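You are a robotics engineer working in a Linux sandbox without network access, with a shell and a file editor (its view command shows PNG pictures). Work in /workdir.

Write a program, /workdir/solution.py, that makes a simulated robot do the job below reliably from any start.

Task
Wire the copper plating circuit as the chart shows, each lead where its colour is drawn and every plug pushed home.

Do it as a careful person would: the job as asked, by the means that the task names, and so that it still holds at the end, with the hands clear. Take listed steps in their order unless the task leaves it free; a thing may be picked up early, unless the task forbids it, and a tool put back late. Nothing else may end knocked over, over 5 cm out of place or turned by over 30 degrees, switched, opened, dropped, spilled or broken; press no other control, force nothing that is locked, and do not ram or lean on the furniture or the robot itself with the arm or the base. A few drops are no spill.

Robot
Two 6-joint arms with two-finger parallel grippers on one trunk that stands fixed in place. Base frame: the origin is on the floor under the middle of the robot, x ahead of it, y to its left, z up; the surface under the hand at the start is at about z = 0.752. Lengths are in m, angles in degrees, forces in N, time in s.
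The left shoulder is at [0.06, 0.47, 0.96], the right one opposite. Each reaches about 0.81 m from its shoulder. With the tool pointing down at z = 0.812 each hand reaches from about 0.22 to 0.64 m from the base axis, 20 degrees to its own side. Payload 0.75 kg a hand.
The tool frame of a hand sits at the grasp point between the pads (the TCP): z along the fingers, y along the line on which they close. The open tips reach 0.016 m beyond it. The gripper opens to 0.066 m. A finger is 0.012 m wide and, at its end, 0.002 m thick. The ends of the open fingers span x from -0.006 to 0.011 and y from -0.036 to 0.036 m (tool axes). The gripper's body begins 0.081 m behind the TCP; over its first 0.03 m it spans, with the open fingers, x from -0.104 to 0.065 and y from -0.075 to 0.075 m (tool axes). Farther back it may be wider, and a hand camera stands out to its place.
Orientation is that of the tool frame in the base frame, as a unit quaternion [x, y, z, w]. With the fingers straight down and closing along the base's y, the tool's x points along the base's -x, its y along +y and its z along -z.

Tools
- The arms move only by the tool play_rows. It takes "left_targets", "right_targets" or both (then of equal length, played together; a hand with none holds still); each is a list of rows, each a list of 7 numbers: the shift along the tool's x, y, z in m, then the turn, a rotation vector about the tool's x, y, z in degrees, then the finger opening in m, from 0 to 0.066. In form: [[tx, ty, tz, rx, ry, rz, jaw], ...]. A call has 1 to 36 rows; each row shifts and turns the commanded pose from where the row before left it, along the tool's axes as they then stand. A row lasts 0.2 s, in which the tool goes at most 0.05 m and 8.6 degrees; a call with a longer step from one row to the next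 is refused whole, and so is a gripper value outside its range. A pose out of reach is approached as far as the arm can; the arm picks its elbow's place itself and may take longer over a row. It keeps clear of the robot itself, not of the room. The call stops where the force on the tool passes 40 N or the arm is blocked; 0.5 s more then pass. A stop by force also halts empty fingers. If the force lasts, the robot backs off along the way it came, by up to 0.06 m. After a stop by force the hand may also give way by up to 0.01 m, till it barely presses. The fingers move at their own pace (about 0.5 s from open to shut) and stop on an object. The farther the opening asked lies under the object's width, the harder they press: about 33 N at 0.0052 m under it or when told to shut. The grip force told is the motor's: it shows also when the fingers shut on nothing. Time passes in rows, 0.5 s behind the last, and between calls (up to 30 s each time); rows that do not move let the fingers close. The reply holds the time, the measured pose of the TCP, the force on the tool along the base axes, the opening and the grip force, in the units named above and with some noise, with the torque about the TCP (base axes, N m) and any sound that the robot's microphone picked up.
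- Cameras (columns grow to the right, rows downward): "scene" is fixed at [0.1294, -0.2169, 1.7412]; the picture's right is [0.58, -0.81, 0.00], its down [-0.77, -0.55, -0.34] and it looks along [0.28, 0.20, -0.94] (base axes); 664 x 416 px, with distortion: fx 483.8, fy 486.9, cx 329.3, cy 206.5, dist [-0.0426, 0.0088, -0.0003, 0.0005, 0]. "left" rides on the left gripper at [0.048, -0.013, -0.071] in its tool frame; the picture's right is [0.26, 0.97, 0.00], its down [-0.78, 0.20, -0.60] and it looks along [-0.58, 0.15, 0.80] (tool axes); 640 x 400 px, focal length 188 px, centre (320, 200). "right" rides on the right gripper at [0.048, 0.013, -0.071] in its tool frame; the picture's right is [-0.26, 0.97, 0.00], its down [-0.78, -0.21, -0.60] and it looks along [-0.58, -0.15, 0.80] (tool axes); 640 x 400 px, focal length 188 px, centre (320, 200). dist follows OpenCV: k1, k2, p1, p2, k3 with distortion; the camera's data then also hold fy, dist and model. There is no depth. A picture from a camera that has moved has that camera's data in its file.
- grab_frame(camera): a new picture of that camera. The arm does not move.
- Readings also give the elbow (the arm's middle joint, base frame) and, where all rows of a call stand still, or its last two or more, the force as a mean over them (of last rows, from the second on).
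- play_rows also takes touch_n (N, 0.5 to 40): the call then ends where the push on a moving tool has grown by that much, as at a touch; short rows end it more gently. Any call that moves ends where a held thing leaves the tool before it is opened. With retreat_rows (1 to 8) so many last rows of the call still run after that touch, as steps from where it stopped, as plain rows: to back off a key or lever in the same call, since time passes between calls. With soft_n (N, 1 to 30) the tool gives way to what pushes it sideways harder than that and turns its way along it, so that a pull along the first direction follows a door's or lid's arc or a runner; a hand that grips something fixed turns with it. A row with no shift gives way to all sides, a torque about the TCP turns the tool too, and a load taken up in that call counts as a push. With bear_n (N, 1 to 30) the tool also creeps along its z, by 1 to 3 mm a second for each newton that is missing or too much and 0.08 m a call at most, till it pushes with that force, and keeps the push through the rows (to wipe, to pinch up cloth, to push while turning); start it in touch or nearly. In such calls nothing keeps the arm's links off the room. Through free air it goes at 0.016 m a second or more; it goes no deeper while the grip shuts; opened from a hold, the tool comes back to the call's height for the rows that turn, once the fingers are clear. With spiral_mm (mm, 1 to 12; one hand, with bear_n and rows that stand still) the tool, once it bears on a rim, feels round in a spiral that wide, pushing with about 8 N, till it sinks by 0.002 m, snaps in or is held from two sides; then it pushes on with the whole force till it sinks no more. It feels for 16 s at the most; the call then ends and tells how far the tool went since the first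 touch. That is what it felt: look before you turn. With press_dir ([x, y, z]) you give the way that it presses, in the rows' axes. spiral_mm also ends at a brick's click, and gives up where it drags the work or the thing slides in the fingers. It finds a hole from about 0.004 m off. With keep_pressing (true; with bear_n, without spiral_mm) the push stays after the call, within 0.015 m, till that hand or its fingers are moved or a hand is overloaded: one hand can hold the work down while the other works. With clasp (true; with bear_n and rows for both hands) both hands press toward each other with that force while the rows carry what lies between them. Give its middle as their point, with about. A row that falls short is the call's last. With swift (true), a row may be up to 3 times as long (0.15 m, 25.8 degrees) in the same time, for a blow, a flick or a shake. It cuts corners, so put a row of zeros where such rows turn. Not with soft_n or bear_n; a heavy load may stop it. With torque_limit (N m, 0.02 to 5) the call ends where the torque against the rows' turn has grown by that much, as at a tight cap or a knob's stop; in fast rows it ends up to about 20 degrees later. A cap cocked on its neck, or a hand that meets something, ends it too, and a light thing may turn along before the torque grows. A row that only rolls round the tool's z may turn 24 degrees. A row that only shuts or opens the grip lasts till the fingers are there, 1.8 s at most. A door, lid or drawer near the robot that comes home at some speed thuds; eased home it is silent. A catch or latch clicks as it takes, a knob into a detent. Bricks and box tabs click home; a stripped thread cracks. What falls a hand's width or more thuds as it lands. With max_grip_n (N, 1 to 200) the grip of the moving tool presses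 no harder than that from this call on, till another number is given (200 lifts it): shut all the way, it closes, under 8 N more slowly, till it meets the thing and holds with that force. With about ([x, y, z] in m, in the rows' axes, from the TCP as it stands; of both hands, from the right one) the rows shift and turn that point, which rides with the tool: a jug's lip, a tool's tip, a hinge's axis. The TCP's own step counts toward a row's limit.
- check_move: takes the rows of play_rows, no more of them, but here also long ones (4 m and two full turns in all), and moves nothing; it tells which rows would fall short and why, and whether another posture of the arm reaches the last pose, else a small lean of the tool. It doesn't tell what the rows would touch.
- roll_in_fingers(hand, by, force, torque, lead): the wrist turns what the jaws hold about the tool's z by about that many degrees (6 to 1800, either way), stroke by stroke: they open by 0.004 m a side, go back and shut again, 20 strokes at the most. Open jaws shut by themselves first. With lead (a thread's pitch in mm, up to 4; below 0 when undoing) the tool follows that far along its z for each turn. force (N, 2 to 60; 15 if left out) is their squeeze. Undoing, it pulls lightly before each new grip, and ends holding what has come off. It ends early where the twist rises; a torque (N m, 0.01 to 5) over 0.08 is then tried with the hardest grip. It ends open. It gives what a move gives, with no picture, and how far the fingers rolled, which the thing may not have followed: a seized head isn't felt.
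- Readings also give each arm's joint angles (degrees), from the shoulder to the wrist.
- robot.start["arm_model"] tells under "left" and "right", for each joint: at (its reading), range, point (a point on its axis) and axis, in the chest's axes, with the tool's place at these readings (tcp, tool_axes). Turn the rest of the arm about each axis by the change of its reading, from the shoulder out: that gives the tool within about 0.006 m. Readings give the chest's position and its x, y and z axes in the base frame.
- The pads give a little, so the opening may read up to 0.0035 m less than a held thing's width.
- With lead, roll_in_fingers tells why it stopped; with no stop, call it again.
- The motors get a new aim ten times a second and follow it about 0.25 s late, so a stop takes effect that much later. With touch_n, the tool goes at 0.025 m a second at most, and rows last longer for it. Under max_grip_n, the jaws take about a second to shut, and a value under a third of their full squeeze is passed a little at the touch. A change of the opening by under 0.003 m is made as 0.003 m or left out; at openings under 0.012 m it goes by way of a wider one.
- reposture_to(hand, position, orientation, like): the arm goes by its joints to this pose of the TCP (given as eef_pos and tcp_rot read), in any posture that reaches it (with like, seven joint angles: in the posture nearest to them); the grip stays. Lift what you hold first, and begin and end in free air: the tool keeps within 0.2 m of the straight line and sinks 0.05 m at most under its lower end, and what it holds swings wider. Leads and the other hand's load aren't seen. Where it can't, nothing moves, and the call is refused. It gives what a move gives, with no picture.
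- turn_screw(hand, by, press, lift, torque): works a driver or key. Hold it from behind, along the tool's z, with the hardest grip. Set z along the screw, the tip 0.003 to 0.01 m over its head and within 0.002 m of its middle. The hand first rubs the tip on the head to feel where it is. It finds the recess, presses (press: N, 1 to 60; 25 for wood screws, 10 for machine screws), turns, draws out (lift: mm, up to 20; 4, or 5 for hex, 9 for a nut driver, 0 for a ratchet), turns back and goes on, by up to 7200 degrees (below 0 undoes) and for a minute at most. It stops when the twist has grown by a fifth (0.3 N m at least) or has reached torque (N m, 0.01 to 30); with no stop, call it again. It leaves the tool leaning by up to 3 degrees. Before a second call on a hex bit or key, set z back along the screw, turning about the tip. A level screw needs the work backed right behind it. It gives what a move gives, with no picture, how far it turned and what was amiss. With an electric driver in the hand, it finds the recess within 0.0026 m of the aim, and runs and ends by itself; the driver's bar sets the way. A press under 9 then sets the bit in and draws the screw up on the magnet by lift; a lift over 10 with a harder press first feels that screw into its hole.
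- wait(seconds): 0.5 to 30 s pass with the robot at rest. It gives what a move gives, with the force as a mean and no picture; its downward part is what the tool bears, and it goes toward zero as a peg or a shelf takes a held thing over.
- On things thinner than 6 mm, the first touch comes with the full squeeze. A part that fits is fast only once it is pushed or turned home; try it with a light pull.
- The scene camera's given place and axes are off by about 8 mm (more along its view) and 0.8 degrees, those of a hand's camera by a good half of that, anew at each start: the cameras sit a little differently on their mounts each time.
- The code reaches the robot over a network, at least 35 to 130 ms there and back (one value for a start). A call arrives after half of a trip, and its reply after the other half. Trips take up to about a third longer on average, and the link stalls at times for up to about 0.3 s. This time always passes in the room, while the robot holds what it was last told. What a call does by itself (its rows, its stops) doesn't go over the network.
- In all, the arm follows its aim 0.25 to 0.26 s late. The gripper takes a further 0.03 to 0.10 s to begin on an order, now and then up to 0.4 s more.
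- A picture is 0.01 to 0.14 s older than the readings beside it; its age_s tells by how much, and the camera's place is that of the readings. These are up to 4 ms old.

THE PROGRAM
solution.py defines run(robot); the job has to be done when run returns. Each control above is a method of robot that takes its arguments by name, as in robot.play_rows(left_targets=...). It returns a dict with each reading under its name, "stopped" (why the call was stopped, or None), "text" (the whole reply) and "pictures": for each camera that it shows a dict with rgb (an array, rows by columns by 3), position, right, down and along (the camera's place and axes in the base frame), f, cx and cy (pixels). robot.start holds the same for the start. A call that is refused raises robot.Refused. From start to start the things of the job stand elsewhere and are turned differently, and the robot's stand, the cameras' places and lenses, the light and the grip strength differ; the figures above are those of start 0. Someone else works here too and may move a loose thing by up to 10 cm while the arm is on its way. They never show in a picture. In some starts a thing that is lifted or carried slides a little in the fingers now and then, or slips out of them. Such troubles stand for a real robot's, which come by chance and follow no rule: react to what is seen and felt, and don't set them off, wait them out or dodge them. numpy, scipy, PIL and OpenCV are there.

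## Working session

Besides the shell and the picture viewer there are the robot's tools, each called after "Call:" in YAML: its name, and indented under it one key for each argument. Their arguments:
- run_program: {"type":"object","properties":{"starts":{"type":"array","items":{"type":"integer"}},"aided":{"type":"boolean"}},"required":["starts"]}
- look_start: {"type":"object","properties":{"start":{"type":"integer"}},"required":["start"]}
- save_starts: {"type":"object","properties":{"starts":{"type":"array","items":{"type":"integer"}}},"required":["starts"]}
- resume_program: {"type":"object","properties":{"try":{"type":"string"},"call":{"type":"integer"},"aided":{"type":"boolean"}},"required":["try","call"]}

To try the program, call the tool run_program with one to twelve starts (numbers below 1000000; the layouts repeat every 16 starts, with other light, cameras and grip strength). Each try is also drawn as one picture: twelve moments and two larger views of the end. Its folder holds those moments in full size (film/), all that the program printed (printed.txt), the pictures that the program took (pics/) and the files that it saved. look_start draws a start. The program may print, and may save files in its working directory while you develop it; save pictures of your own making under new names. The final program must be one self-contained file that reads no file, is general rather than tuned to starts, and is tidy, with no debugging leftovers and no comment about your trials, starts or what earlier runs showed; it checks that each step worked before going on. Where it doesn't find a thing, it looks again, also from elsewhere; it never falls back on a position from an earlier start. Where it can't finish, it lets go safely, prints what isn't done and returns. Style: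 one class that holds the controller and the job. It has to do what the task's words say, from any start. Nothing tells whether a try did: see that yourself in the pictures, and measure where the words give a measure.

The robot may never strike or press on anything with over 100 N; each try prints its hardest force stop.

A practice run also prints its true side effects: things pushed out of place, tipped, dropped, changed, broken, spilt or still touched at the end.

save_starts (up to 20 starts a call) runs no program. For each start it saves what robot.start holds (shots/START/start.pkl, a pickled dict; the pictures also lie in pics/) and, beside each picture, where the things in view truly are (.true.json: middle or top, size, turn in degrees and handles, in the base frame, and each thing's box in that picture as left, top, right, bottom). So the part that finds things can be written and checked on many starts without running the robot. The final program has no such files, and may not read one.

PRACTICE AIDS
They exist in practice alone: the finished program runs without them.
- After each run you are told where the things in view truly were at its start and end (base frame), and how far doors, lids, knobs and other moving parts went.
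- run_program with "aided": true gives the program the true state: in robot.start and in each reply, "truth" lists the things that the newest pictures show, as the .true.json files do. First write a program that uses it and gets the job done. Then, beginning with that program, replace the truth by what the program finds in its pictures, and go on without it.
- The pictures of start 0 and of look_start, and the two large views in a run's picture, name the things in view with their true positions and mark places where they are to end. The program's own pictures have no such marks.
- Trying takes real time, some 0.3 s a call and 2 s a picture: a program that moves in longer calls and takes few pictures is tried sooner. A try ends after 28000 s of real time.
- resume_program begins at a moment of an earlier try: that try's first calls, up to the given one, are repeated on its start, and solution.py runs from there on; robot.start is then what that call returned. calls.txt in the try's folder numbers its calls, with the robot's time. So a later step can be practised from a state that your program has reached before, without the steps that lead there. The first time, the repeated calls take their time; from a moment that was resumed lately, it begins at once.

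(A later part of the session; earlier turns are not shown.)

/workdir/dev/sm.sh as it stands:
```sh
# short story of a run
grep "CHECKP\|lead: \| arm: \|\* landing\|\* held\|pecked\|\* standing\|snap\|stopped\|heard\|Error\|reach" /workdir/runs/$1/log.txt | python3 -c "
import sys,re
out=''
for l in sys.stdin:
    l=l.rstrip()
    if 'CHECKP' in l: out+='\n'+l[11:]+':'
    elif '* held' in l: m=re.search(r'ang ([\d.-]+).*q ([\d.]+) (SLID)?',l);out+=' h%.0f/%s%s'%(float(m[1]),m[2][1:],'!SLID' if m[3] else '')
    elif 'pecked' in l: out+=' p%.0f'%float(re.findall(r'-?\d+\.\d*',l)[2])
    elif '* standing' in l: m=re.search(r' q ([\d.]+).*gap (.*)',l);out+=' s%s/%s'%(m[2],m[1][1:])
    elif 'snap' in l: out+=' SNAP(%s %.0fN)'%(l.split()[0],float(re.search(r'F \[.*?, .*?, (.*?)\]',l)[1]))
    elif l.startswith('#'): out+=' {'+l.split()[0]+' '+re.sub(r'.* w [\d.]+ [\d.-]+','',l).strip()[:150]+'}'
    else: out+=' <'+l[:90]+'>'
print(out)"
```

```bash
cd /workdir; cat dev/src/b_vision.py dev/src/c_plugs.py
```

```text
# ---------------------------------------------------------------- pictures and edge fitting

# Brightness, red against green, yellow against blue.
OPPONENT = np.array([[0.35, 0.35, 0.35], [1.0, -1.0, 0.0], [0.5, 0.5, -1.0]], np.float32)


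def blurred(image, sigma):
    return cv2.GaussianBlur(image, (0, 0), sigma).reshape(image.shape)


def make_view(picture):
    """A hand camera's picture, ready for fitting; `free` marks the pixels that show the room."""
    rgb = picture['rgb'].astype(np.float32)
    free = np.zeros(rgb.shape[:2], np.uint8)
    free[3:-3, 3:-3] = 1
    return SimpleNamespace(rgb=rgb, image=blurred(rgb @ OPPONENT.T, 0.6), free=free, f=picture['f'],
                           centre=np.array([picture['cx'], picture['cy']]) - 0.5, camera=np.eye(4))


def project(view, camera, points):
    local = (points - camera[:3, 3]) @ camera[:3, :3]
    return local[..., :2] / np.maximum(local[..., 2:], 2 * MM) * view.f + view.centre


def project_many(view, camera, twists, points):
    """The points as seen from the camera after each of the twists."""
    local = (points - camera[:3, 3]) @ camera[:3, :3]
    local = (local[None] - twists[:, None, :3]) @ Rotation.from_rotvec(twists[:, 3:]).as_matrix()
    return project(view, np.eye(4), local)


def project_edges(view, camera, points, tangents):
    """Pixels and unit normals of edge points."""
    pixels = project(view, camera, points)
    return pixels, unit(project(view, camera, points + tangents * 1e-4) - pixels)[:, ::-1] * [1, -1]


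def rays(view, camera, pixels):
    return np.concatenate([(pixels - view.centre) / view.f, np.ones(pixels.shape[:-1] + (1,))], -1) @ camera[:3, :3].T


def sample(image, pixels, mode=cv2.INTER_LINEAR):
    flat = np.clip(pixels, -50, 2000).astype(np.float32).reshape(-1, 2)
    grid = np.concatenate([flat, np.zeros((1024 - len(flat) % 1024, 2), np.float32)]).reshape(-1, 1024, 2)
    values = cv2.remap(image, grid, None, mode).reshape((-1,) + image.shape[2:])
    return values[:len(flat)].reshape(pixels.shape[:-1] + image.shape[2:])


def is_free(view, pixels):
    return sample(view.free, pixels, cv2.INTER_NEAREST) > 0


def mask_fingers(view, mount, width, margin=3):
    hidden = np.zeros_like(view.free)
    for side in (-1, 1):
        for part in ('ABCPHFM', 'FMNOQGHI', 'HIJKPR'):
            corners = np.clip(project(view, mount, finger_points(part, width, side)), -3000, 3000)
            cv2.fillConvexPoly(hidden, cv2.convexHull(np.round(corners).astype(np.int32)), 1)
    hidden[-40:] = 1
    view.free[cv2.dilate(hidden, np.ones((2 * margin + 1,) * 2, np.uint8)) > 0] = 0


def edge_response(step, contrast):
    """How strongly a step in colour agrees with the expected one."""
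    return np.maximum((step * unit(contrast)).sum(-1), 0) ** 3 / ((step * step).sum(-1) + 1e-6)


def find_edges(view, image, pixels, normals, contrast, reach):
    """Offset along each normal to the best nearby edge, and a weight that is zero where there is none."""
    offsets = np.arange(-reach - 1.5, reach + 1.51, 0.5)
    line = pixels[:, None] + normals[:, None] * offsets[:, None]
    beside = 0.7 * normals[:, None, ::-1] * [1, -1]
    profile = (sample(image, line + beside) + sample(image, line - beside)) / 2
    response = edge_response(profile[:, 4:] - profile[:, :-4], contrast[:, None]) * is_free(view, line[:, 2:-2])
    before, here, after, offsets = response[:, :-2], response[:, 1:-1], response[:, 2:], offsets[3:-3]
    strength = here / (here + 0.15 * norm(contrast, axis=1)[:, None] + 3)
    strength *= (here >= before) & (here > after) & (before > 0) & (after > 0) & (strength > 0.3)
    best = np.arange(len(pixels)), (strength * np.exp(-0.5 * (offsets / reach) ** 2)).argmax(1)
    vertex = (after[best] - before[best]) / np.maximum(2 * here[best] - before[best] - after[best], 1e-6)
    return offsets[best[1]] + 0.25 * np.clip(vertex, -1, 1), strength[best]


def align(parts, v, reaches, noise):
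    """Fits parameters v, which have a standard normal prior, so that outlines lie on edges.

    Each part is (view, image, outline, contrast), where outline(v) gives pixels and normals. Returns v, how well each
    point sits on an edge, and the covariance of v.
    """
    steps = np.eye(len(v)) * 1e-3
    for reach in reaches:
        found = []
        for view, image, outline, contrast in parts:
            pixels, normals = outline(v)
            slopes = np.stack([((outline(v + step)[0] - pixels) * normals).sum(1) * 1e3 for step in steps], 1)
            found.append((*find_edges(view, image, pixels, normals, contrast, reach), slopes))
        offsets, strength, slopes = map(np.concatenate, zip(*found))
        change, scale = np.zeros(len(v)), max(reach / 3, 0.5)
        for _ in range(4):
            weights = strength / (1 + ((offsets - slopes @ change) / scale) ** 2) ** 2 / (2 * noise * scale) ** 2
            covariance = inv(slopes.T @ (slopes * weights[:, None]) + np.eye(len(v)))
            change = covariance @ (slopes.T @ (weights * offsets) - v)
        v = v + change
    return v, strength * np.exp(-0.5 * ((offsets - slopes @ change) / 0.7) ** 2), covariance


def search(view, image, pixels_of, normals, contrast, size):
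    """A few distinct starting values for align, from a random search that narrows as the picture sharpens."""
    random = np.random.default_rng(0)
    trials = np.r_[np.zeros((1, size)), random.normal(size=(1500, size))]
    for blur, scatter in ((5, 0.35), (3.5, 0.2), (2, 0)):
        soft, pixels = blurred(image, 0.7 * blur), pixels_of(trials)
        response = edge_response(sample(soft, pixels + normals * blur) - sample(soft, pixels - normals * blur), contrast)
        score = np.where(is_free(view, pixels), response / (response + 0.3 * norm(contrast, axis=1) + 3), 0.2).mean(1)
        trials = trials[np.argsort(0.002 * (trials ** 2).sum(1) - score)]
        if scatter:
            trials = np.r_[trials[:25], np.repeat(trials[:25], 20, 0) + random.normal(size=(500, size)) * scatter]
    starts = []
    for v in trials[:60]:
        if len(starts) < 4 and all(norm(v - other) > 0.7 for other in starts):
            starts.append(v)
    return starts


def fit_mount(view, hand, width):
    """The camera's true place on the hand, from the outline of the fingers: pose, its spread and the fit's quality."""
    points, tangents = [], []
    for side in (-1, 1):
        for edge, first, last, count in (('MA', 0.3, 0.93, 14), ('AB', 0.3, 0.7, 4), ('BC', 0.06, 0.93, 30)):
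            a, b = finger_points(edge, width, side)
            points += [a + (b - a) * share for share in np.linspace(first, last, count)]
            tangents += [unit(a - b) * side] * count
    points, tangents, contrast = np.array(points), np.array(tangents), np.full((len(points), 1), 100.0)
    mount, spread, image = nominal_mount(hand), np.diag([0.005] * 3 + [0.006] * 3), view.image[..., :1].copy()
    part = (view, image, lambda v: project_edges(view, mount @ twist(spread @ v), points, tangents), contrast)
    starts = search(view, image, lambda trials: project_many(view, mount, trials @ spread.T, points),
                    part[2](np.zeros(6))[1], contrast, 6)
    v, fit, covariance = max((align([part], v, (6, 4, 3, 2, 2), 1.0) for v in starts), key=lambda f: f[1].sum())
    return mount @ twist(spread @ v), spread @ np.linalg.cholesky(covariance), fit.mean()


# ---------------------------------------------------------------- the board in a picture

def cast(eye, directions):
    """Depth and colour of the bare board and table along rays."""
    directions = np.where(np.abs(directions) < 1e-9, 1e-9, directions)
    depth = np.where(directions[:, 2] < 0, -eye[2] / directions[:, 2], 9.0)
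    colour = np.tile(np.array(PAINT['table'][0], float), (len(directions), 1))
    for name, block in BLOCKS.items():
        crossings = (block[:, None] - eye) / directions
        near = crossings.min(0)
        entry = near.max(1)
        hit = (entry < crossings.max(0).min(1)) & (entry > 0) & (entry < depth)
        depth[hit] = entry[hit]
        colour[hit] = np.where(near[hit].argmax(1)[:, None] == 2, *PAINT[name])
    points = eye + directions * depth[:, None]
    for name, place in SOCKETS.items():
        colour[norm(points - place, axis=1) < SOCKET_RADIUS] = COLOURS[SOCKET_COLOURS[name]]
    return depth, colour


def board_edges():
    """Points and tangents along the edges of the blocks and round the sockets."""
    points, tangents = [], []
    for name, (low, high) in BLOCKS.items():
        corners = [(low[0], low[1]), (high[0], low[1]), (high[0], high[1]), (low[0], high[1])]
        for a, b in zip(corners, corners[1:] + corners[:1]) if name != 'tank' else ():
            lines = [((*a, high[2]), (*b, high[2]), 5 * MM)]
            if name != 'dial':
                lines += [((*a, low[2]), (*b, low[2]), 10 * MM), ((*a, low[2]), (*a, high[2]), 7 * MM)]
            for first, last, gap in lines:
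                span = np.subtract(last, first)
                count = int(norm(span) / gap)
                points += [first + span * share for share in (np.arange(count) + 1) / (count + 1)]
                tangents += [unit(span)] * count
    for place in SOCKETS.values():
        for angle in np.arange(32) * np.pi / 16:
            points.append(place + SOCKET_RADIUS * np.array([np.cos(angle), np.sin(angle), 0]))
            tangents.append([-np.sin(angle), np.cos(angle), 0])
    return np.array(points), np.array(tangents)


EDGE_POINTS, EDGE_TANGENTS = board_edges()


def visible_edges(view, camera):
    """The board's edge points that this camera should see, with the step in colour across each."""
    pixels, normals = project_edges(view, camera, EDGE_POINTS, EDGE_TANGENTS)
    eye = camera[:3, 3]
    depth = (EDGE_POINTS - eye) @ camera[:3, 2]
    seen = np.flatnonzero((depth > 0.02) & is_free(view, pixels))
    seen = seen[np.sort(np.unique(np.round(pixels[seen] / 2.5), axis=0, return_index=True)[1])]
    seen = seen[cast(eye, rays(view, camera, pixels[seen]))[0] > depth[seen] - 2 * MM]
    a, b, c, d = (cast(eye, rays(view, camera, pixels[seen] + normals[seen] * by))[1] for by in (-1.5, -0.3, 0.3, 1.5))
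    contrast = (c - b) @ OPPONENT.T
    clear = (norm(contrast, axis=1) > 22) & (a == b).all(1) & (c == d).all(1)
    return EDGE_POINTS[seen[clear]], EDGE_TANGENTS[seen[clear]], contrast[clear]


def fit_board(view, camera, spread):
    """Corrects a camera pose, whose twist has the given spread, by the board's edges; None if too few are in view."""
    points, tangents, contrast = visible_edges(view, camera)
    if len(points) < 60:
        return None
    some = slice(None, None, len(points) // 220 + 1)
    starts = search(view, view.image, lambda trials: project_many(view, camera, 1.3 * trials @ spread.T, points[some]),
                    project_edges(view, camera, points[some], tangents[some])[1], contrast[some], 6)
    fits = []
    for v in [np.zeros(6)] + [1.3 * start for start in starts]:
        for reaches in ((7, 5, 4), (3, 2, 2)):
            points, tangents, contrast = visible_edges(view, camera @ twist(spread @ v))
            if len(points) < 60:
                break
            part = (view, view.image,
                    lambda u: project_edges(view, camera @ twist(spread @ u), points, tangents), contrast)
            v, fit, covariance = align([part], v, reaches, 1.5)
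        else:
            fits.append(SimpleNamespace(twist=spread @ v, covariance=spread @ covariance @ spread.T, quality=fit.mean(),
                                        count=len(fit), surprise=v @ v, score=fit.sum() - 0.2 * len(fit) - v @ v))
    return max(fits, key=lambda f: f.score, default=None)


# ---------------------------------------------------------------- plugs in a picture

LYING_SPREAD = np.array([4 * MM, 3 * MM, 1.5 * MM, 0.2, 0.02, 0.15])
HELD_SPREAD = np.array([3 * MM, 1 * MM, 2.5 * MM, 0.15, 0.06, 0.03])
STANDING_SPREAD = np.array([2.5 * MM, 1 * MM, 1 * MM, 0.2, 0.03, 0.03])


def table_colour(view):
    pixels = np.mgrid[:400:5, :640:5][::-1].reshape(2, -1).T.astype(float)
    pixels = pixels[is_free(view, pixels)]
    eye, directions = view.camera[:3, 3], rays(view, view.camera, pixels)
    depth, colour = cast(eye, directions)
    x, y, _ = (eye + directions * depth[:, None]).T
    bare = (colour == PAINT['table'][0]).all(1) & (np.abs(x) < 0.22) & (np.abs(y) < 0.42)
    if bare.sum() < 150:
        return np.full(3, np.percentile(sample(view.rgb, pixels).mean(1), 75))
    return np.percentile(sample(view.rgb, pixels[bare]), 60, axis=0)


def colour_maps(view, colour):
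    """Where a lead's colour is, a map that steps by one or more at its rim, and an image in which it is bright."""
    r, g, b = np.moveaxis(blurred(view.rgb, 0.6) / np.float32(view.light), -1, 0)
    if colour == 'black':
        brightest, darkest = np.maximum(np.maximum(r, g), b), np.minimum(np.minimum(r, g), b)
        darkness = -np.log(brightest + 0.05)
        return (brightest < 0.64) & (brightest - darkest < 0.09), darkness / 0.35, 110 * darkness[..., None]
    share, image = {'red': ((r - np.maximum(g, b)) / (r + 0.1) - 0.4, r - 1.3 * g),
                    'yellow': ((np.minimum(r, g) - b - 0.8 * np.abs(r - g)) / (g + 0.1) - 0.2, (r + g) / 2 - 1.4 * b),
                    'blue': ((b - np.maximum(r, g)) / (b + 0.1) - 0.28, b - (r + g) / 2)}[colour]
    return share > 0, np.clip(0.5 + share / 0.2, 0, 1), 150 * image[..., None]


# Pairs of points, along and across a plug, that lie just inside and just outside of its flanks, shoulders and tail.
PLUG_STEPS = np.array([[(s, side * t), (beyond, side * u)] for side in (-1, 1) for s, t, beyond, u in (
    *((s, 4.8, s, 8.6) for s in (-3, -10, -17, -24)), (-2, 4.6, 2.5, 4.6), (-2, 3.5, 3, 3.5), (-26, 4.8, -33, 6),
    (-35, 0, -35, 5.5), (-41, 0, -41, 5))]) * MM


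def plug_pixels(view, places, axes, points):
    """Where points that are given along and across plugs appear, when the plugs are seen from the side."""
    sideways = unit(np.cross(axes, view.camera[:3, 3] - places))
    return project(view, view.camera, places[..., None, :] + points[:, :1] * axes[..., None, :]
                   + points[:, 1:] * sideways[..., None, :])


def plug_likeness(view, rim, places, axes):
    """How much of their outline plugs at these poses show: 1 at the most, and less for what is hidden."""
    inner, outer = (plug_pixels(view, places, axes, PLUG_STEPS[:, i]) for i in (0, 1))
    steps = np.clip(sample(rim, inner) - sample(rim, outer), -0.5, 1)
    return np.where(is_free(view, inner) & is_free(view, outer), steps, 0.3).mean(-1)


def pin_gleam(view, plug):
    """By how much the pin is brighter than what lies beside it."""
    points = np.mgrid[3:14.1:1, -4.2:4.3:0.7].reshape(2, -1).T * MM
    strip = np.log(sample(view.rgb, plug_pixels(view, plug.place, plug.axis, points)).mean(-1) + 8).reshape(12, 13).mean(0)
    return max(strip[i] - max(strip[:i].min(), strip[i + 1:].min()) for i in range(3, 10))


def turned_part(sides, *rings):
    angles = np.arange(sides) * 2 * np.pi / sides
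    return np.array([(along, radius * np.cos(a), radius * np.sin(a)) for along, radius in rings for a in angles]) * 1.015 * MM


# Corners of a plug's hexagonal body, of its strain relief and of its pin, in the plug's frame.
PLUG_PARTS = dict(body=turned_part(6, (0, 6.9), (-28, 6.9), (-30, 5.0)), tail=turned_part(16, (-29, 3.9), (-40, 2.3)),
                  pin=turned_part(16, (-1, 2.0), (14.5, 2.0), (17, 1.0)))


def plug_outline(view, frame, names):
    """Points and tangents, in the plug's frame, on the outline that the named parts of a plug have in a view."""
    camera = inv(frame) @ view.camera
    corners = {name: project(view, camera, part).astype(np.float32) for name, part in PLUG_PARTS.items()}
    hulls = {name: cv2.convexHull(corners[name], returnPoints=False)[:, 0] for name in corners}
    points, tangents = [], []
    for name in names:
        hull, part = hulls[name], PLUG_PARTS[name]
        for a, b in zip(hull, np.roll(hull, -1)):
            count = round(norm(corners[name][a] - corners[name][b]) / (2.5 if norm(part[a] - part[b]) > 7 * MM else 1.2))
            for share in (np.arange(count) + 0.5) / max(count, 1):
                point = part[a] + (part[b] - part[a]) * share
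                pixel = tuple(project(view, camera, point))
                if point[0] > -39.5 * MM and all(cv2.pointPolygonTest(corners[other][hulls[other]], pixel, True) < -0.7
                                                 for other in hulls if other != name):
                    points.append(point)
                    tangents.append(unit(part[a] - part[b]))
    return np.reshape(points, (-1, 3)), np.reshape(tangents, (-1, 3))


def pin_image(view):
    """An image in which narrow, upright things such as a held plug's pin are bright."""
    rgb = blurred(view.rgb[40:220, 240:400], 0.5)
    contrast = norm(rgb - median_filter(rgb, size=(1, 21, 1)), axis=2)
    image = np.zeros(view.free.shape + (1,), np.float32)
    image[40:220, 240:400, 0] = cv2.GaussianBlur(120 * contrast / (contrast + 25), (0, 0), 0.9, sigmaY=0.3)
    return image


def fit_plug(views, colour, frame, spread, pin=None):
    """Refines a plug's pose in one or more views; the spread is that of a twist about the middle of its body."""
    middle = pose(np.eye(3), [-BODY / 2, 0, 0])

    def placed(v):
        return frame @ middle @ twist(spread * v) @ inv(middle)

    def part(view, image, names, v):
        points, tangents = plug_outline(view, placed(v), names)
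        return (view, image, lambda u: project_edges(view, inv(placed(u)) @ view.camera, points, tangents),
                np.full((len(points), 1), 90.0))

    images, v = [colour_maps(view, colour)[2] for view in views], np.zeros(6)
    for reach in ((5, 3), (2, 2)):
        parts = [part(view, image, ('body', 'tail'), v) for view, image in zip(views, images)]
        parts += [part(views[0], pin, ('pin',), v)] * len(views) if pin is not None else []
        v, fit, _ = align(parts, v, reach, 0.6)
    shown = np.concatenate([is_free(view, outline(v)[0]) for view, _, outline, _ in parts])
    frame = placed(v)
    return SimpleNamespace(colour=colour, frame=frame, place=frame[:3, 3], axis=frame[:3, 0], shown=shown.mean(),
                           quality=fit.sum() / max(shown.sum(), 8))


def plug_frame(place, axis, side=None):
    """A plug's frame: x along the pin, y toward `side`, or level if that is left out."""
    side = np.cross(axis, UP) if side is None else side
    across = unit(side - axis * (axis @ side))
    return pose(np.array([axis, across, np.cross(axis, across)]).T, place)


def fit_held(views, colour, frame):
    """A held plug's pose in the tool frame, from views whose camera poses are given in that frame."""
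    pin = np.median([pin_image(view) for view in views], 0).astype(np.float32)
    return max((fit_plug(views, colour, frame @ pose(turn('x', roll), np.zeros(3)), HELD_SPREAD, pin=pin)
                for roll in (0, 15, 30, 45)), key=lambda plug: plug.quality)


def slid_frames(view, colour, frame):
    """The likeliest places for a plug that has slid or pivoted in the fingers."""
    grid = np.mgrid[-14:18.1:1, -6:6.1:2, -30:31:5, -1:1.1:1].reshape(4, -1).T
    axes = Rotation.from_rotvec(np.radians(grid[:, 2:3]) * SIDEWAYS).apply(frame[:3, 0])
    places = (frame[:3, 3] + (axes - frame[:3, 0]) * BODY / 2 + grid[:, :1] * MM * axes + grid[:, 1:2] * MM * frame[:3, 2]
              + grid[:, 3:] * MM * SIDEWAYS)
    score = plug_likeness(view, colour_maps(view, colour)[1], places, axes) - 0.002 * np.abs(grid @ np.diag([1, 2, 0.3, 2])).sum(1)
    chosen = []
    for i in np.argsort(-score)[:300]:
        if len(chosen) < 4 and all(norm((grid[i] - grid[j])[:3] / [3, 3, 8]) > 1 for j in chosen):
            chosen.append(i)
    return [plug_frame(places[i], axes[i], SIDEWAYS) for i in chosen]


def fit_standing(view, colour, socket):
    """The plug that stands in a socket; its gap is how far its body is above the socket."""
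    plug = max((fit_plug([view], colour, plug_frame(socket + gap * MM * UP, -UP, turn('z', roll)[1]), STANDING_SPREAD)
                for gap in (0, 4, 8, 12) for roll in (0, 30)), key=lambda plug: plug.quality)
    plug.gap, plug.sure = plug.place[2] - socket[2], plug.quality > 0.3
    return plug


def fit_lying(view, colour, place, axis):
    plug = fit_plug([view], colour, plug_frame(place, axis), LYING_SPREAD)
    plug.likeness, plug.pin = plug_likeness(view, colour_maps(view, colour)[1], plug.place, plug.axis), pin_gleam(view, plug)
    plug.sure = plug.likeness + plug.quality + 0.2 * (plug.pin > 0.1) > (1.5 if colour == 'black' else 1.3)
    return plug


def find_plugs(view, colour):
    """The plugs of one colour that lie in this view, on the table or on the board, the likeliest first."""
    member, rim, _ = colour_maps(view, colour)
    thickness = cv2.distanceTransform((member & (view.free > 0)).astype(np.uint8), cv2.DIST_L2, 3)
    rows, columns = np.nonzero((thickness >= 1.3) & (thickness < 25))
    eye, directions = view.camera[:3, 3], rays(view, view.camera, np.c_[columns, rows].astype(float))
    floor = eye[2] + directions[:, 2] * cast(eye, directions)[0]
    depth = (floor + RADIUS - eye[2]) / np.minimum(directions[:, 2], -1e-3)
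    middles, radius = eye + directions * depth[:, None], thickness[rows, columns] * depth / view.f
    level = np.abs(floor[:, None] - [0, *(block[1, 2] for block in BLOCKS.values())]).min(1) < 0.1 * MM
    middles = middles[level & (radius > 3 * MM) & (radius < 14 * MM) & (norm(middles - eye, axis=1) < 0.42)
                      & (np.abs(middles[:, :2] - [-0.04, 0]) < [0.22, 0.47]).all(1)]
    middles = middles[np.unique(np.round(middles / (1.5 * MM)), axis=0, return_index=True)[1]]
    angles = np.radians(np.arange(0, 360, 10))
    axes = np.c_[np.cos(angles), np.sin(angles), 0 * angles]
    likeness = np.array([plug_likeness(view, rim, middles + axis * BODY / 2, axis) for axis in axes]).T
    plugs = []
    while len(plugs) < 7 and likeness.size and likeness.max() > 0.45:
        i, j = np.unravel_index(likeness.argmax(), likeness.shape)
        plug = fit_lying(view, colour, middles[i] + axes[j] * BODY / 2, axes[j])
        plugs.append(plug)
        gap = middles - middles[i]
        near = (np.abs(gap @ axes[j]) < BODY * 0.6) & (norm(np.cross(gap, axes[j]), axis=1) < 9 * MM)
        likeness[near[:, None] & (plug.sure | (axes @ axes[j] > 0))] = 0
    return [plug for plug in plugs if plug.sure]


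def grown(mask, by):
    return cv2.dilate(mask.astype(np.uint8), cv2.getStructuringElement(cv2.MORPH_ELLIPSE, (2 * by + 1,) * 2)) > 0


def lead_mask(view, colour):
    """The pixels in which a lead of this colour lies on the table."""
    if colour == 'black':
        rgb = blurred(view.rgb, 0.6) / np.float32(view.light)
        member = (cv2.morphologyEx(rgb.max(2), cv2.MORPH_BLACKHAT, np.ones((7, 7))) > 0.2) & (np.ptp(rgb, axis=2) < 0.09)
    else:
        member = colour_maps(view, colour)[1] > 0.05
    member &= view.free > 0
    rows, columns = np.nonzero(member)
    eye, directions = view.camera[:3, 3], rays(view, view.camera, np.c_[columns, rows].astype(float))
    x, y, z = (eye + directions * cast(eye, directions)[0][:, None]).T
    member[rows, columns] = (z < 0.1 * MM) & (np.abs(x - 0.04) < 0.24) & (np.abs(np.abs(y) - 0.275) < 0.1)
    return member


def touching(view, colour, others):
    """In how many pixels other leads lie against this one."""
    return sum((grown(lead_mask(view, colour), 4) & lead_mask(view, other)).sum() for other in others)


def clutter(view, ignored, frames, along, across):
    """The share of the table round plugs at these frames that is hidden or covered, but for the ignored pixels."""
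    light, *tint = view.light @ OPPONENT.T
    covered = (np.abs(view.image[..., 0] / light - 0.95) > 0.42) | (norm(view.image[..., 1:] - tint, axis=2) > 25)
    patch = np.mgrid[along[0]:along[1]:2, -across:across + 1:2, 0:1].reshape(3, -1).T * MM
    pixels = project(view, view.camera, np.array([apply(frame, patch) for frame in frames]) * [1, 1, 0] + 2 * MM * UP)
    return np.where(is_free(view, pixels), sample(np.float32(covered & ~grown(ignored, 2)), pixels), 0.1).mean(1)


def plug_mask(view, plug):
    """The pixels of a lying plug and the first bit of its cord."""
    corners = plug_pixels(view, plug.place, plug.axis, np.array([(18, -7), (18, 7), (-100, 10), (-100, -10)]) * MM)
    return cv2.fillConvexPoly(np.zeros_like(view.free), np.round(corners).astype(np.int32), 1) > 0
```

```bash
cd /workdir; sh dev/sm.sh 019_start152; echo; sh dev/sm.sh 019_start150
```

```text
red 6: h55/.57 h56/.56 h56/.60 h56/.60 p-4 SNAP(#36 15N) s0.5/.61
red 40: s1.4/.55 s0.8/.60 h51/.30 <  * landing [-100. -310.    0.]> {#74 stopped in row 3 (right hand): the force on the tool passed its limit at 40 N (the readings are from after the stop); the commanded pose is now the me} <red lead: the right arm was stopped: stopped in row 3 (right hand): the force on the tool > {#76 stopped in row 5 (right hand): the held thing left the tool; the commanded pose is now the measured one ['stops so far: 1, the hardest at 40 N', 'stop} <right arm: the right arm was stopped: stopped in row 5 (right hand): the held thing left t>
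red 80: <red lead: no plug was found within reach>
red 106: <red lead: no plug was found within reach>
red 132: <red lead: no plug was found within reach>
yellow 158: h55/.61 <  * landing [ -70. -250.    0.]> h53/.48 h53/.47 h52/.47 p-4 SNAP(#193 14N) s0.3/.61
yellow 197: h52/.64 h53/.46 h54/.46 h54/.49 p-1 p-4 SNAP(#232 10N) s0.6/.53
blue 236: h55/.42 h56/.44 h56/.45 h56/.44 p-5 SNAP(#281 34N) s1.5/.42
blue 285: h60/.55 h63/.40 h64/.43 h64/.43 p-6 SNAP(#324 20N) s0.5/.51
black 328: h53/.70 h53/.62 h53/.59 h53/.56 p1 p1 p1 p1 h52/.52 p1 p1 p1 p-5 s7.7/.66
black 404: s6.1/.51 s7.6/.51 h59/.59!SLID h58/.51 h55/.50 h54/.52 p-1 p-6 SNAP(#444 23N) s-0.6/.76
black 448: h68/.67 h53/.51 h52/.57 h51/.60 h51/.60 p-4 SNAP(#491 24N) s0.9/.56
red 500: <red lead: no plug was found within reach>
red 525: <red lead: no plug was found within reach>
red 551: <red lead: no plug was found within reach>
red 577: <red lead: no plug was found within reach>
red 608: <red lead: no plug was found within reach>
red 633: <red lead: no plug was found within reach>
red 659: <red lead: no plug was found within reach>
red 685: <red lead: no plug was found within reach>
red 716: <red lead: no plug was found within reach>
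red 741: <red lead: no plug was found within reach>
red 767: <red lead: no plug was found within reach>
red 793: <red lead: no plug was found within reach>


red 6: h56/.57 <  * landing [-80. 220.   0.]> {#21 ['heard: thud']} h59/.56 h59/.60 h59/.60 p-6 s7.4/.77
red 40: s8.5/.62 s7.5/.68 h52/.38 h51/.62 h50/.62 h49/.61 p-5 SNAP(#65 16N) s1.1/.61
red 69: h66/.63 h65/.55 h66/.51 h66/.49 p-5 SNAP(#103 18N) s-0.1/.57
yellow 107: h54/.66 h54/.55 h54/.54 h53/.57 p-4 SNAP(#136 13N) s0.9/.64
yellow 140: h54/.67 h53/.38 h50/.38 h50/.41 p-0 p-0 p-0 p-0 h50/.39 p-0 p-1 p-0 p-0 h52/.42 p-1 p-5 SNAP(#221 18N) s0.3/.52
blue 225: h54/.47 h56/.34 h55/.35 h56/.35 p-4 SNAP(#262 23N) s3.6/.43
blue 266: h77/.57 h87/.59!SLID <blue lead: the fingers did not get the plug>
blue 297: h78/.55 h54/.45 h54/.54 h55/.50 h52/.48 p-5 SNAP(#336 17N) s1.9/.53
black 340: h62/.70 h55/.70 h54/.57 h54/.57 h54/.57 p-4 s3.1/.80
black 400: s1.5/.56 s3.1/.61 SNAP(#413 17N) s2.3/.66
black 417: h66/.68 h54/.72 h55/.57 h55/.57 h58/.60 p0 p0 p-5 SNAP(#470 18N) s-0.9/.53
```

```bash
cd /workdir; awk '/CHECKPOINT red 40/,/CHECKPOINT red 106/' runs/019_start152/log.txt | cut -c1-330 | head -90; ls runs/019_start152 runs/019_start152/film; cat runs/019_start152/calls.txt | sed -n 60,82p | cut -c1-200
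```

```text
CHECKPOINT red 40
#41 left 24 t 56.7 at [-18.4 259.4 169.8] lag [-0.1 -0.4 -0.   0.1 -0.1 -0.1] F [-4.1, 0.4, -0.2] w 0.0659 0.1   
#42 look 11 left True q 0.56 n 168 s 0.1 [-0.1 -0.3  0.3] [-0. -0. -0.]
       truth  ; tool pitch 19.9 
  * seen red [-151.3  178.8    6.6] yaw -6.2 pitch 0.1 q 0.70 sh 1.00 like 0.99 0 0.11
#43 left 7 t 59.1 at [ 29.7 299.6 168.5] lag [-0.2 -0.5 -0.4 -0.3  0.2  0.1] F [1.0, -1.2, 2.2] w 0.0659 0.1   
#44 look 12 left True q 0.43 n 115 s 0.3 [-0.6  0.3  0.4] [ 0.  -0.  -0.1]
       truth  ; tool pitch 5.2 
#45 left 10 t 61.8 at [-100.7  339.4  150. ] lag [-0.  -0.8 -0.2 -0.3 -0.   0.5] F [1.0, -0.8, 2.4] w 0.0659 0.1   
#46 look 13 left True q 0.50 n 68 s 0.1 [-0.3 -0.2  0.2] [ 0. -0. -0.]
       truth  ; tool pitch 20.1 
  * seen red [-152.1  177.9    6.9] yaw -6.6 pitch 0.5 q 0.56 sh 1.00 like 0.85 0 0.06
#47 left 18 t 66.2 at [-39.4  79.7 217.7] lag [ 0.1 -0.2 -0.2  0.1  0.1  0.1] F [-9.4, 8.1, -2.8] w 0.0659 0.0   
#48 look 14 left True q 0.51 n 542 s 1.4 [ 0.2  0.6 -1.4] [0.2 0.2 0.1]
       truth  ; tool pitch 10.3 
  * seen red [-151.9  180.4    6.5] yaw -6.3 pitch -0.1 q 0.69 sh 1.00 like 0.89 0 0.17
#49 left 4 t 67.9 at [ 31.5 131.3 217.8] lag [ 0.1  2.1 -0.6 -0.2  0.3  0.1] F [10.0, -8.5, 2.1] w 0.0659 0.0   
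#50 look 15 left True q 0.47 n 400 s 0.3 [ 0.3  0.1 -0.7] [-0.1  0.1 -0. ]
       truth  ; tool pitch 0.2 
#51 left 9 t 70.6 at [-130.4  101.5  202.6] lag [ 0.2  1.6 -0.2  0.3  0.2 -0.1] F [6.7, -5.7, 0.6] w 0.0659 0.2   
#52 look 16 left True q 0.55 n 414 s 0.3 [ 0.7  0.1 -0.5] [0.  0.1 0.1]
       truth  ; tool pitch 14.8 
  * seen red [-151.1  180.3    6.5] yaw -6.7 pitch -0.1 q 0.71 sh 1.00 like 0.84 0 0.15
#53 left 16 t 74.7 at [-102.3  360.5  284.4] lag [ 0.   0.8 -0.1 -0.5  0.3 -0.1] F [5.0, -3.0, 2.4] w 0.0659 0.0   
#54 right 11 t 77.5 at [ -21.2 -256.6  169. ] lag [-0.3 -0.4  0.2  0.2 -0.2 -0.3] F [-8.0, -3.6, 0.2] w 0.0659 0.1   
#55 look 17 right True q 0.57 n 196 s 0.2 [-0.4 -0.8  0.7] [-0.1  0.1  0.1]
       truth  ; tool pitch 20.2 
#56 right 7 t 79.7 at [  29.  -299.3  168. ] lag [ 0.1 -0.4 -0.5  0.6  0.6 -0.2] F [0.8, 0.5, 2.6] w 0.0659 0.1   
#57 look 18 right True q 0.47 n 111 s 0.5 [-0.   0.6  0.9] [-0.1 -0.1  0.2]
       truth  ; tool pitch 5.5 
#58 right 10 t 82.5 at [-100.2 -337.9  148.9] lag [ 0.  -0.6 -0.4  0.6  0.  -0.4] F [0.3, 0.1, 2.6] w 0.0659 0.1   
#59 look 19 right True q 0.46 n 87 s 0.3 [ 0.3 -1.   0.2] [ 0.2  0.  -0. ]
       truth  ; tool pitch 20.3 
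#60 right 16 t 86.4 at [-49.2 -90.9 218.6] lag [-0.1 -0.7  0.6  0.1 -0.3 -0.4] F [-7.6, -7.3, -2.6] w 0.0659 0.0   
#61 look 20 right True q 0.62 n 556 s 0.6 [ 0.1  1.  -0.6] [ 0.1 -0.2  0. ]
       truth  ; tool pitch 9.9 
  * seen red [ 36.1 -55.8  64.6] yaw 11.1 pitch 0.0 q 0.56 sh 1.00 like 0.89 0 0.33
#62 right 4 t 88.2 at [  32.9 -128.   216.5] lag [-0.   0.3 -0.6  0.7  0.3 -0.1] F [3.4, 2.2, 2.8] w 0.0659 0.1   
#63 look 21 right True q 0.50 n 368 s 0.9 [0.4 0.6 1. ] [-0.1 -0.2 -0.2]
       truth  ; tool pitch 0.2 
#64 right 10 t 91.1 at [-129.9 -100.8  198.2] lag [-0.3  2.  -0.6 -0.   0.4 -0.6] F [6.3, 6.5, 0.7] w 0.0659 0.0   
#65 look 22 right True q 0.67 n 535 s 0.4 [-0.4 -0.4 -0.4] [ 0.  -0.2 -0.1]
       truth  ; tool pitch 15.5 
  * seen red [-151.8  183.     6.3] yaw -5.7 pitch -0.2 q 0.62 sh 1.00 like 1.00 0 0.18
#66 right 18 t 95.8 at [  7.  -57.2 154.9] lag [-0.3 -0.8 -0.3  0.5  0.1 -0.4] F [1.3, 1.2, 1.5] w 0.0338 0.0   
#67 look 23 right True q 0.56 n 312 s 0.9 [ 0.5 -0.1  2.1] [-0.3 -0.2 -0.4]
       truth  ; tool pitch 51.8 
  * standing red [ 46.6 -53.9  59.4] yaw 107.6 pitch -89.5 q 0.55 sh 1.00 like 0.00 gap 1.4
#68 right 4 t 97.5 at [ 15.7 -57.5 111.4] lag [ 0.1 -0.4  0.1  0.6  0.4 -0.7] F [-3.4, -4.8, 1.3] w 0.0338 0.0   
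#69 look 24 right True q 0.45 n 313 s 0.2 [0.3 0.1 0.2] [-0.  -0.1 -0.1]
       truth red [ 46.5 -52.   70. ] yaw -24 tilt 1 ; tool pitch 51.7 
  * standing red [ 46.5 -53.8  58.8] yaw 109.9 pitch -89.6 q 0.60 sh 1.00 like 0.00 gap 0.8
#70 right 5 t 99.4 at [ 39.3 -53.2  83.7] lag [ 0.1 -0.4 -0.1  1.   0.3 -0.8] F [-4.1, -5.3, 2.0] w 0.0338 0.0   
  * aside [-1.2]
#71 right 4 t 101.0 at [ 40.3 -53.7  83.7] lag [ 0.  -0.4 -0.1  0.8  0.3 -0.9] F [-5.8, -5.9, 6.0] w 0.013 32.9 {'max_grip_n': 200}  
  * expected red [15.2 -0.  20.9] ang 51.8 lean -0.0 q 0.00
#72 right 7 t 103.0 at [ 36.7 -54.8  87.3] lag [-0.   6.  -0.3  0.4 -1.1  0.7] F [18.1, 16.8, -22.7] w 0.013 33.5   
#73 look 25 right True q 0.42 n 222 s 0.6 [ 0.3 -0.8  0.8] [ 0.  -0.1 -0.1]
       truth red [ 44.5 -52.   72. ] yaw -21 tilt 5 ; tool pitch 49.2 held centre [ 43.9 -54.4  72.8]
  * held red [16.1  0.8 20.8] ang 50.7 lean 1.9 q 0.30  0.30 0.32
  * landing [-100. -310.    0.]
#74 right 25 t 104.8 at [ 32.8 -56.   89.9] lag [0. 0. 0. 0. 0. 0.] F [-0.5, 0.2, -3.1] w 0.0122 33.0  stopped in row 3 (right hand): the force on the tool passed its limit at 40 N (the readings are from after the stop); the commanded pose is now the measured one ['stops so far: 1, the hardest at 40 N', 'stopped in row 3 (right 
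red lead: the right arm was stopped: stopped in row 3 (right hand): the force on the tool passed its limit at 40 N (the readings are from after the stop); the commanded pose is now the measured one
#75 right 3 t 106.0 at [ 31.5 -55.7  90.5] lag [-0.1  5.  -0.1 -0.8 -1.2  0.8] F [14.2, 14.8, -16.6] w 0.0122 33.0   ['stops so far: 1, the hardest at 40 N']
#76 right 20 t 108.3 at [  32.1 -129.9   75.8] lag [0. 0. 0. 0. 0. 0.] F [0.1, 0.0, 0.1] w 0.0 26.0  stopped in row 5 (right hand): the held thing left the tool; the commanded pose is now the measured one ['stops so far: 1, the hardest at 40 N', 'stopped in row 5 (right hand): the held thing left the tool; the commanded pose is 
right arm: the right arm was stopped: stopped in row 5 (right hand): the held thing left the tool; the commanded pose is now the measured one
#77 right 2 t 109.3 at [  32.  -129.9   75.8] lag [ 0.   0.6 -0.   0.   0.1  0.2] F [0.5, 2.0, -0.2] w 0.0 25.4   ['stops so far: 1, the hardest at 40 N']
#78 right 4 t 110.9 at [  33.2 -132.1   78. ] lag [-0.2  0.3  0.1 -0.2  0.3 -0. ] F [0.9, 0.7, 0.0] w 0.0277 0.0 {'max_grip_n': 200}  ['stops so far: 1, the hardest at 40 N']
#79 right 4 t 112.2 at [  11.6 -127.3  116.2] lag [-0.   1.6 -0.1 -0.4 -0.2  0.6] F [2.4, 2.2, -3.4] w 0.0281 0.1   ['stops so far: 1, the hardest at 40 N']
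#80 right 3 t 113.4 at [  11.1 -127.1  157.5] lag [-0.1  1.5  0.6 -0.2 -0.4  0.1] F [1.0, -0.4, -4.0] w 0.0281 0.2   ['stops so far: 1, the hardest at 40 N']
CHECKPOINT red 80
#81 right 14 t 116.8 at [-102.1 -359.9  284.7] lag [-0.   0.7 -0.1  0.4 -0.6 -0.1] F [5.5, 2.9, 1.0] w 0.0281 0.0   ['stops so far: 1, the hardest at 40 N']
#82 left 10 t 119.4 at [-21.4 259.3 165. ] lag [ 0.3 -0.1  0.5 -0.4 -0.1  0. ] F [-6.7, 3.3, -0.8] w 0.0659 0.1   ['stops so far: 1, the hardest at 40 N']
#83 look 26 left True q 0.53 n 161 s 0.3 [0.1 0.  0.8] [-0.1 -0.  -0. ]
       truth  ; tool pitch 20.9 
  * seen red [-150.8  184.1    6.5] yaw -7.4 pitch 0.1 q 0.72 sh 1.00 like 0.99 0 0.07
#84 left 7 t 121.6 at [ 28.3 300.6 163.6] lag [-0.1 -0.  -0.2 -0.7  0.4 -0.1] F [0.8, -0.7, 2.0] w 0.0659 0.1   ['stops so far: 1, the hardest at 40 N']
#85 look 27 left True q 0.41 n 111 s 0.2 [-0.5 -0.2  0.4] [ 0.1 -0.1 -0.1]
       truth  ; tool pitch 6.0 
#86 left 10 t 124.4 at [-101.3  339.1  147.1] lag [-0.1 -0.2 -0.3 -0.2  0.2  0.1] F [1.3, -0.5, 2.4] w 0.0659 0.1   ['stops so far: 1, the hardest at 40 N']
#87 look 28 left True q 0.56 n 65 s 0.1 [-0.4 -0.3  0.2] [ 0.  -0.1 -0. ]
       truth  ; tool pitch 20.7 
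  * seen red [-151.3  183.2    6.7] yaw -7.2 pitch -0.2 q 0.65 sh 1.00 like 0.95 0 0.06
#88 left 18 t 128.8 at [-39.9  79.5 214. ] lag [ 0.2  0.5 -0.6 -0.3  0.5 -0. ] F [-8.1, 8.7, -2.8] w 0.0659 0.0   ['stops so far: 1, the hardest at 40 N']
#89 look 29 left True q 0.52 n 545 s 1.0 [-0.   0.7 -1. ] [0.1 0.2 0.1]
       truth  ; tool pitch 11.0 
  * seen red [-151.3  185.8    6.4] yaw -7.8 pitch -0.1 q 0.72 sh 1.00 like 0.90 0 0.12
#90 left 4 t 130.5 at [ 30.2 130.4 211.9] lag [-0.   3.2 -1.6 -0.5  1.3 -0.1] F [10.0, -7.8, 1.8] w 0.0659 0.2   ['stops so far: 1, the hardest at 40 N']
#91 look 30 left True q 0.47 n 400 s 0.5 [ 0.5  0.2 -0.6] [-0.1  0.1 -0.1]
       truth  ; tool pitch 1.2 
runs/019_start152:
calls.txt
film
film.png
hist.pkl
log.txt
pics
printed.txt
solution.py
state_106.pkl
state_132.pkl
state_158.pkl
state_197.pkl
state_236.pkl
state_285.pkl
state_328.pkl
state_40.pkl
state_404.pkl
state_448.pkl
state_500.pkl
state_525.pkl
state_551.pkl
state_577.pkl
state_6.pkl
state_608.pkl
state_633.pkl
state_659.pkl
state_685.pkl
state_716.pkl
state_741.pkl
state_767.pkl
state_793.pkl
state_80.pkl
views.pkl

runs/019_start152/film:
00_0s.png
01_39s.png
02_86s.png
03_133s.png
04_192s.png
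05_274s.png
06_423s.png
07_585s.png
08_721s.png
09_847s.png
10_1053s.png
11_1176s.png
60 86.4 s play_rows
61 86.5 s grab_frame
62 88.2 s play_rows
63 88.2 s grab_frame
64 91.1 s play_rows
65 91.2 s grab_frame
66 95.8 s play_rows
67 95.8 s grab_frame
68 97.5 s play_rows
69 97.5 s grab_frame
70 99.4 s play_rows
71 101.0 s play_rows
72 103.0 s play_rows
73 103.0 s grab_frame
74 104.8 s play_rows
75 106.0 s play_rows
76 108.3 s play_rows
77 109.3 s play_rows
78 110.9 s play_rows
79 112.2 s play_rows
80 113.4 s play_rows
81 116.8 s play_rows
82 119.4 s play_rows
```

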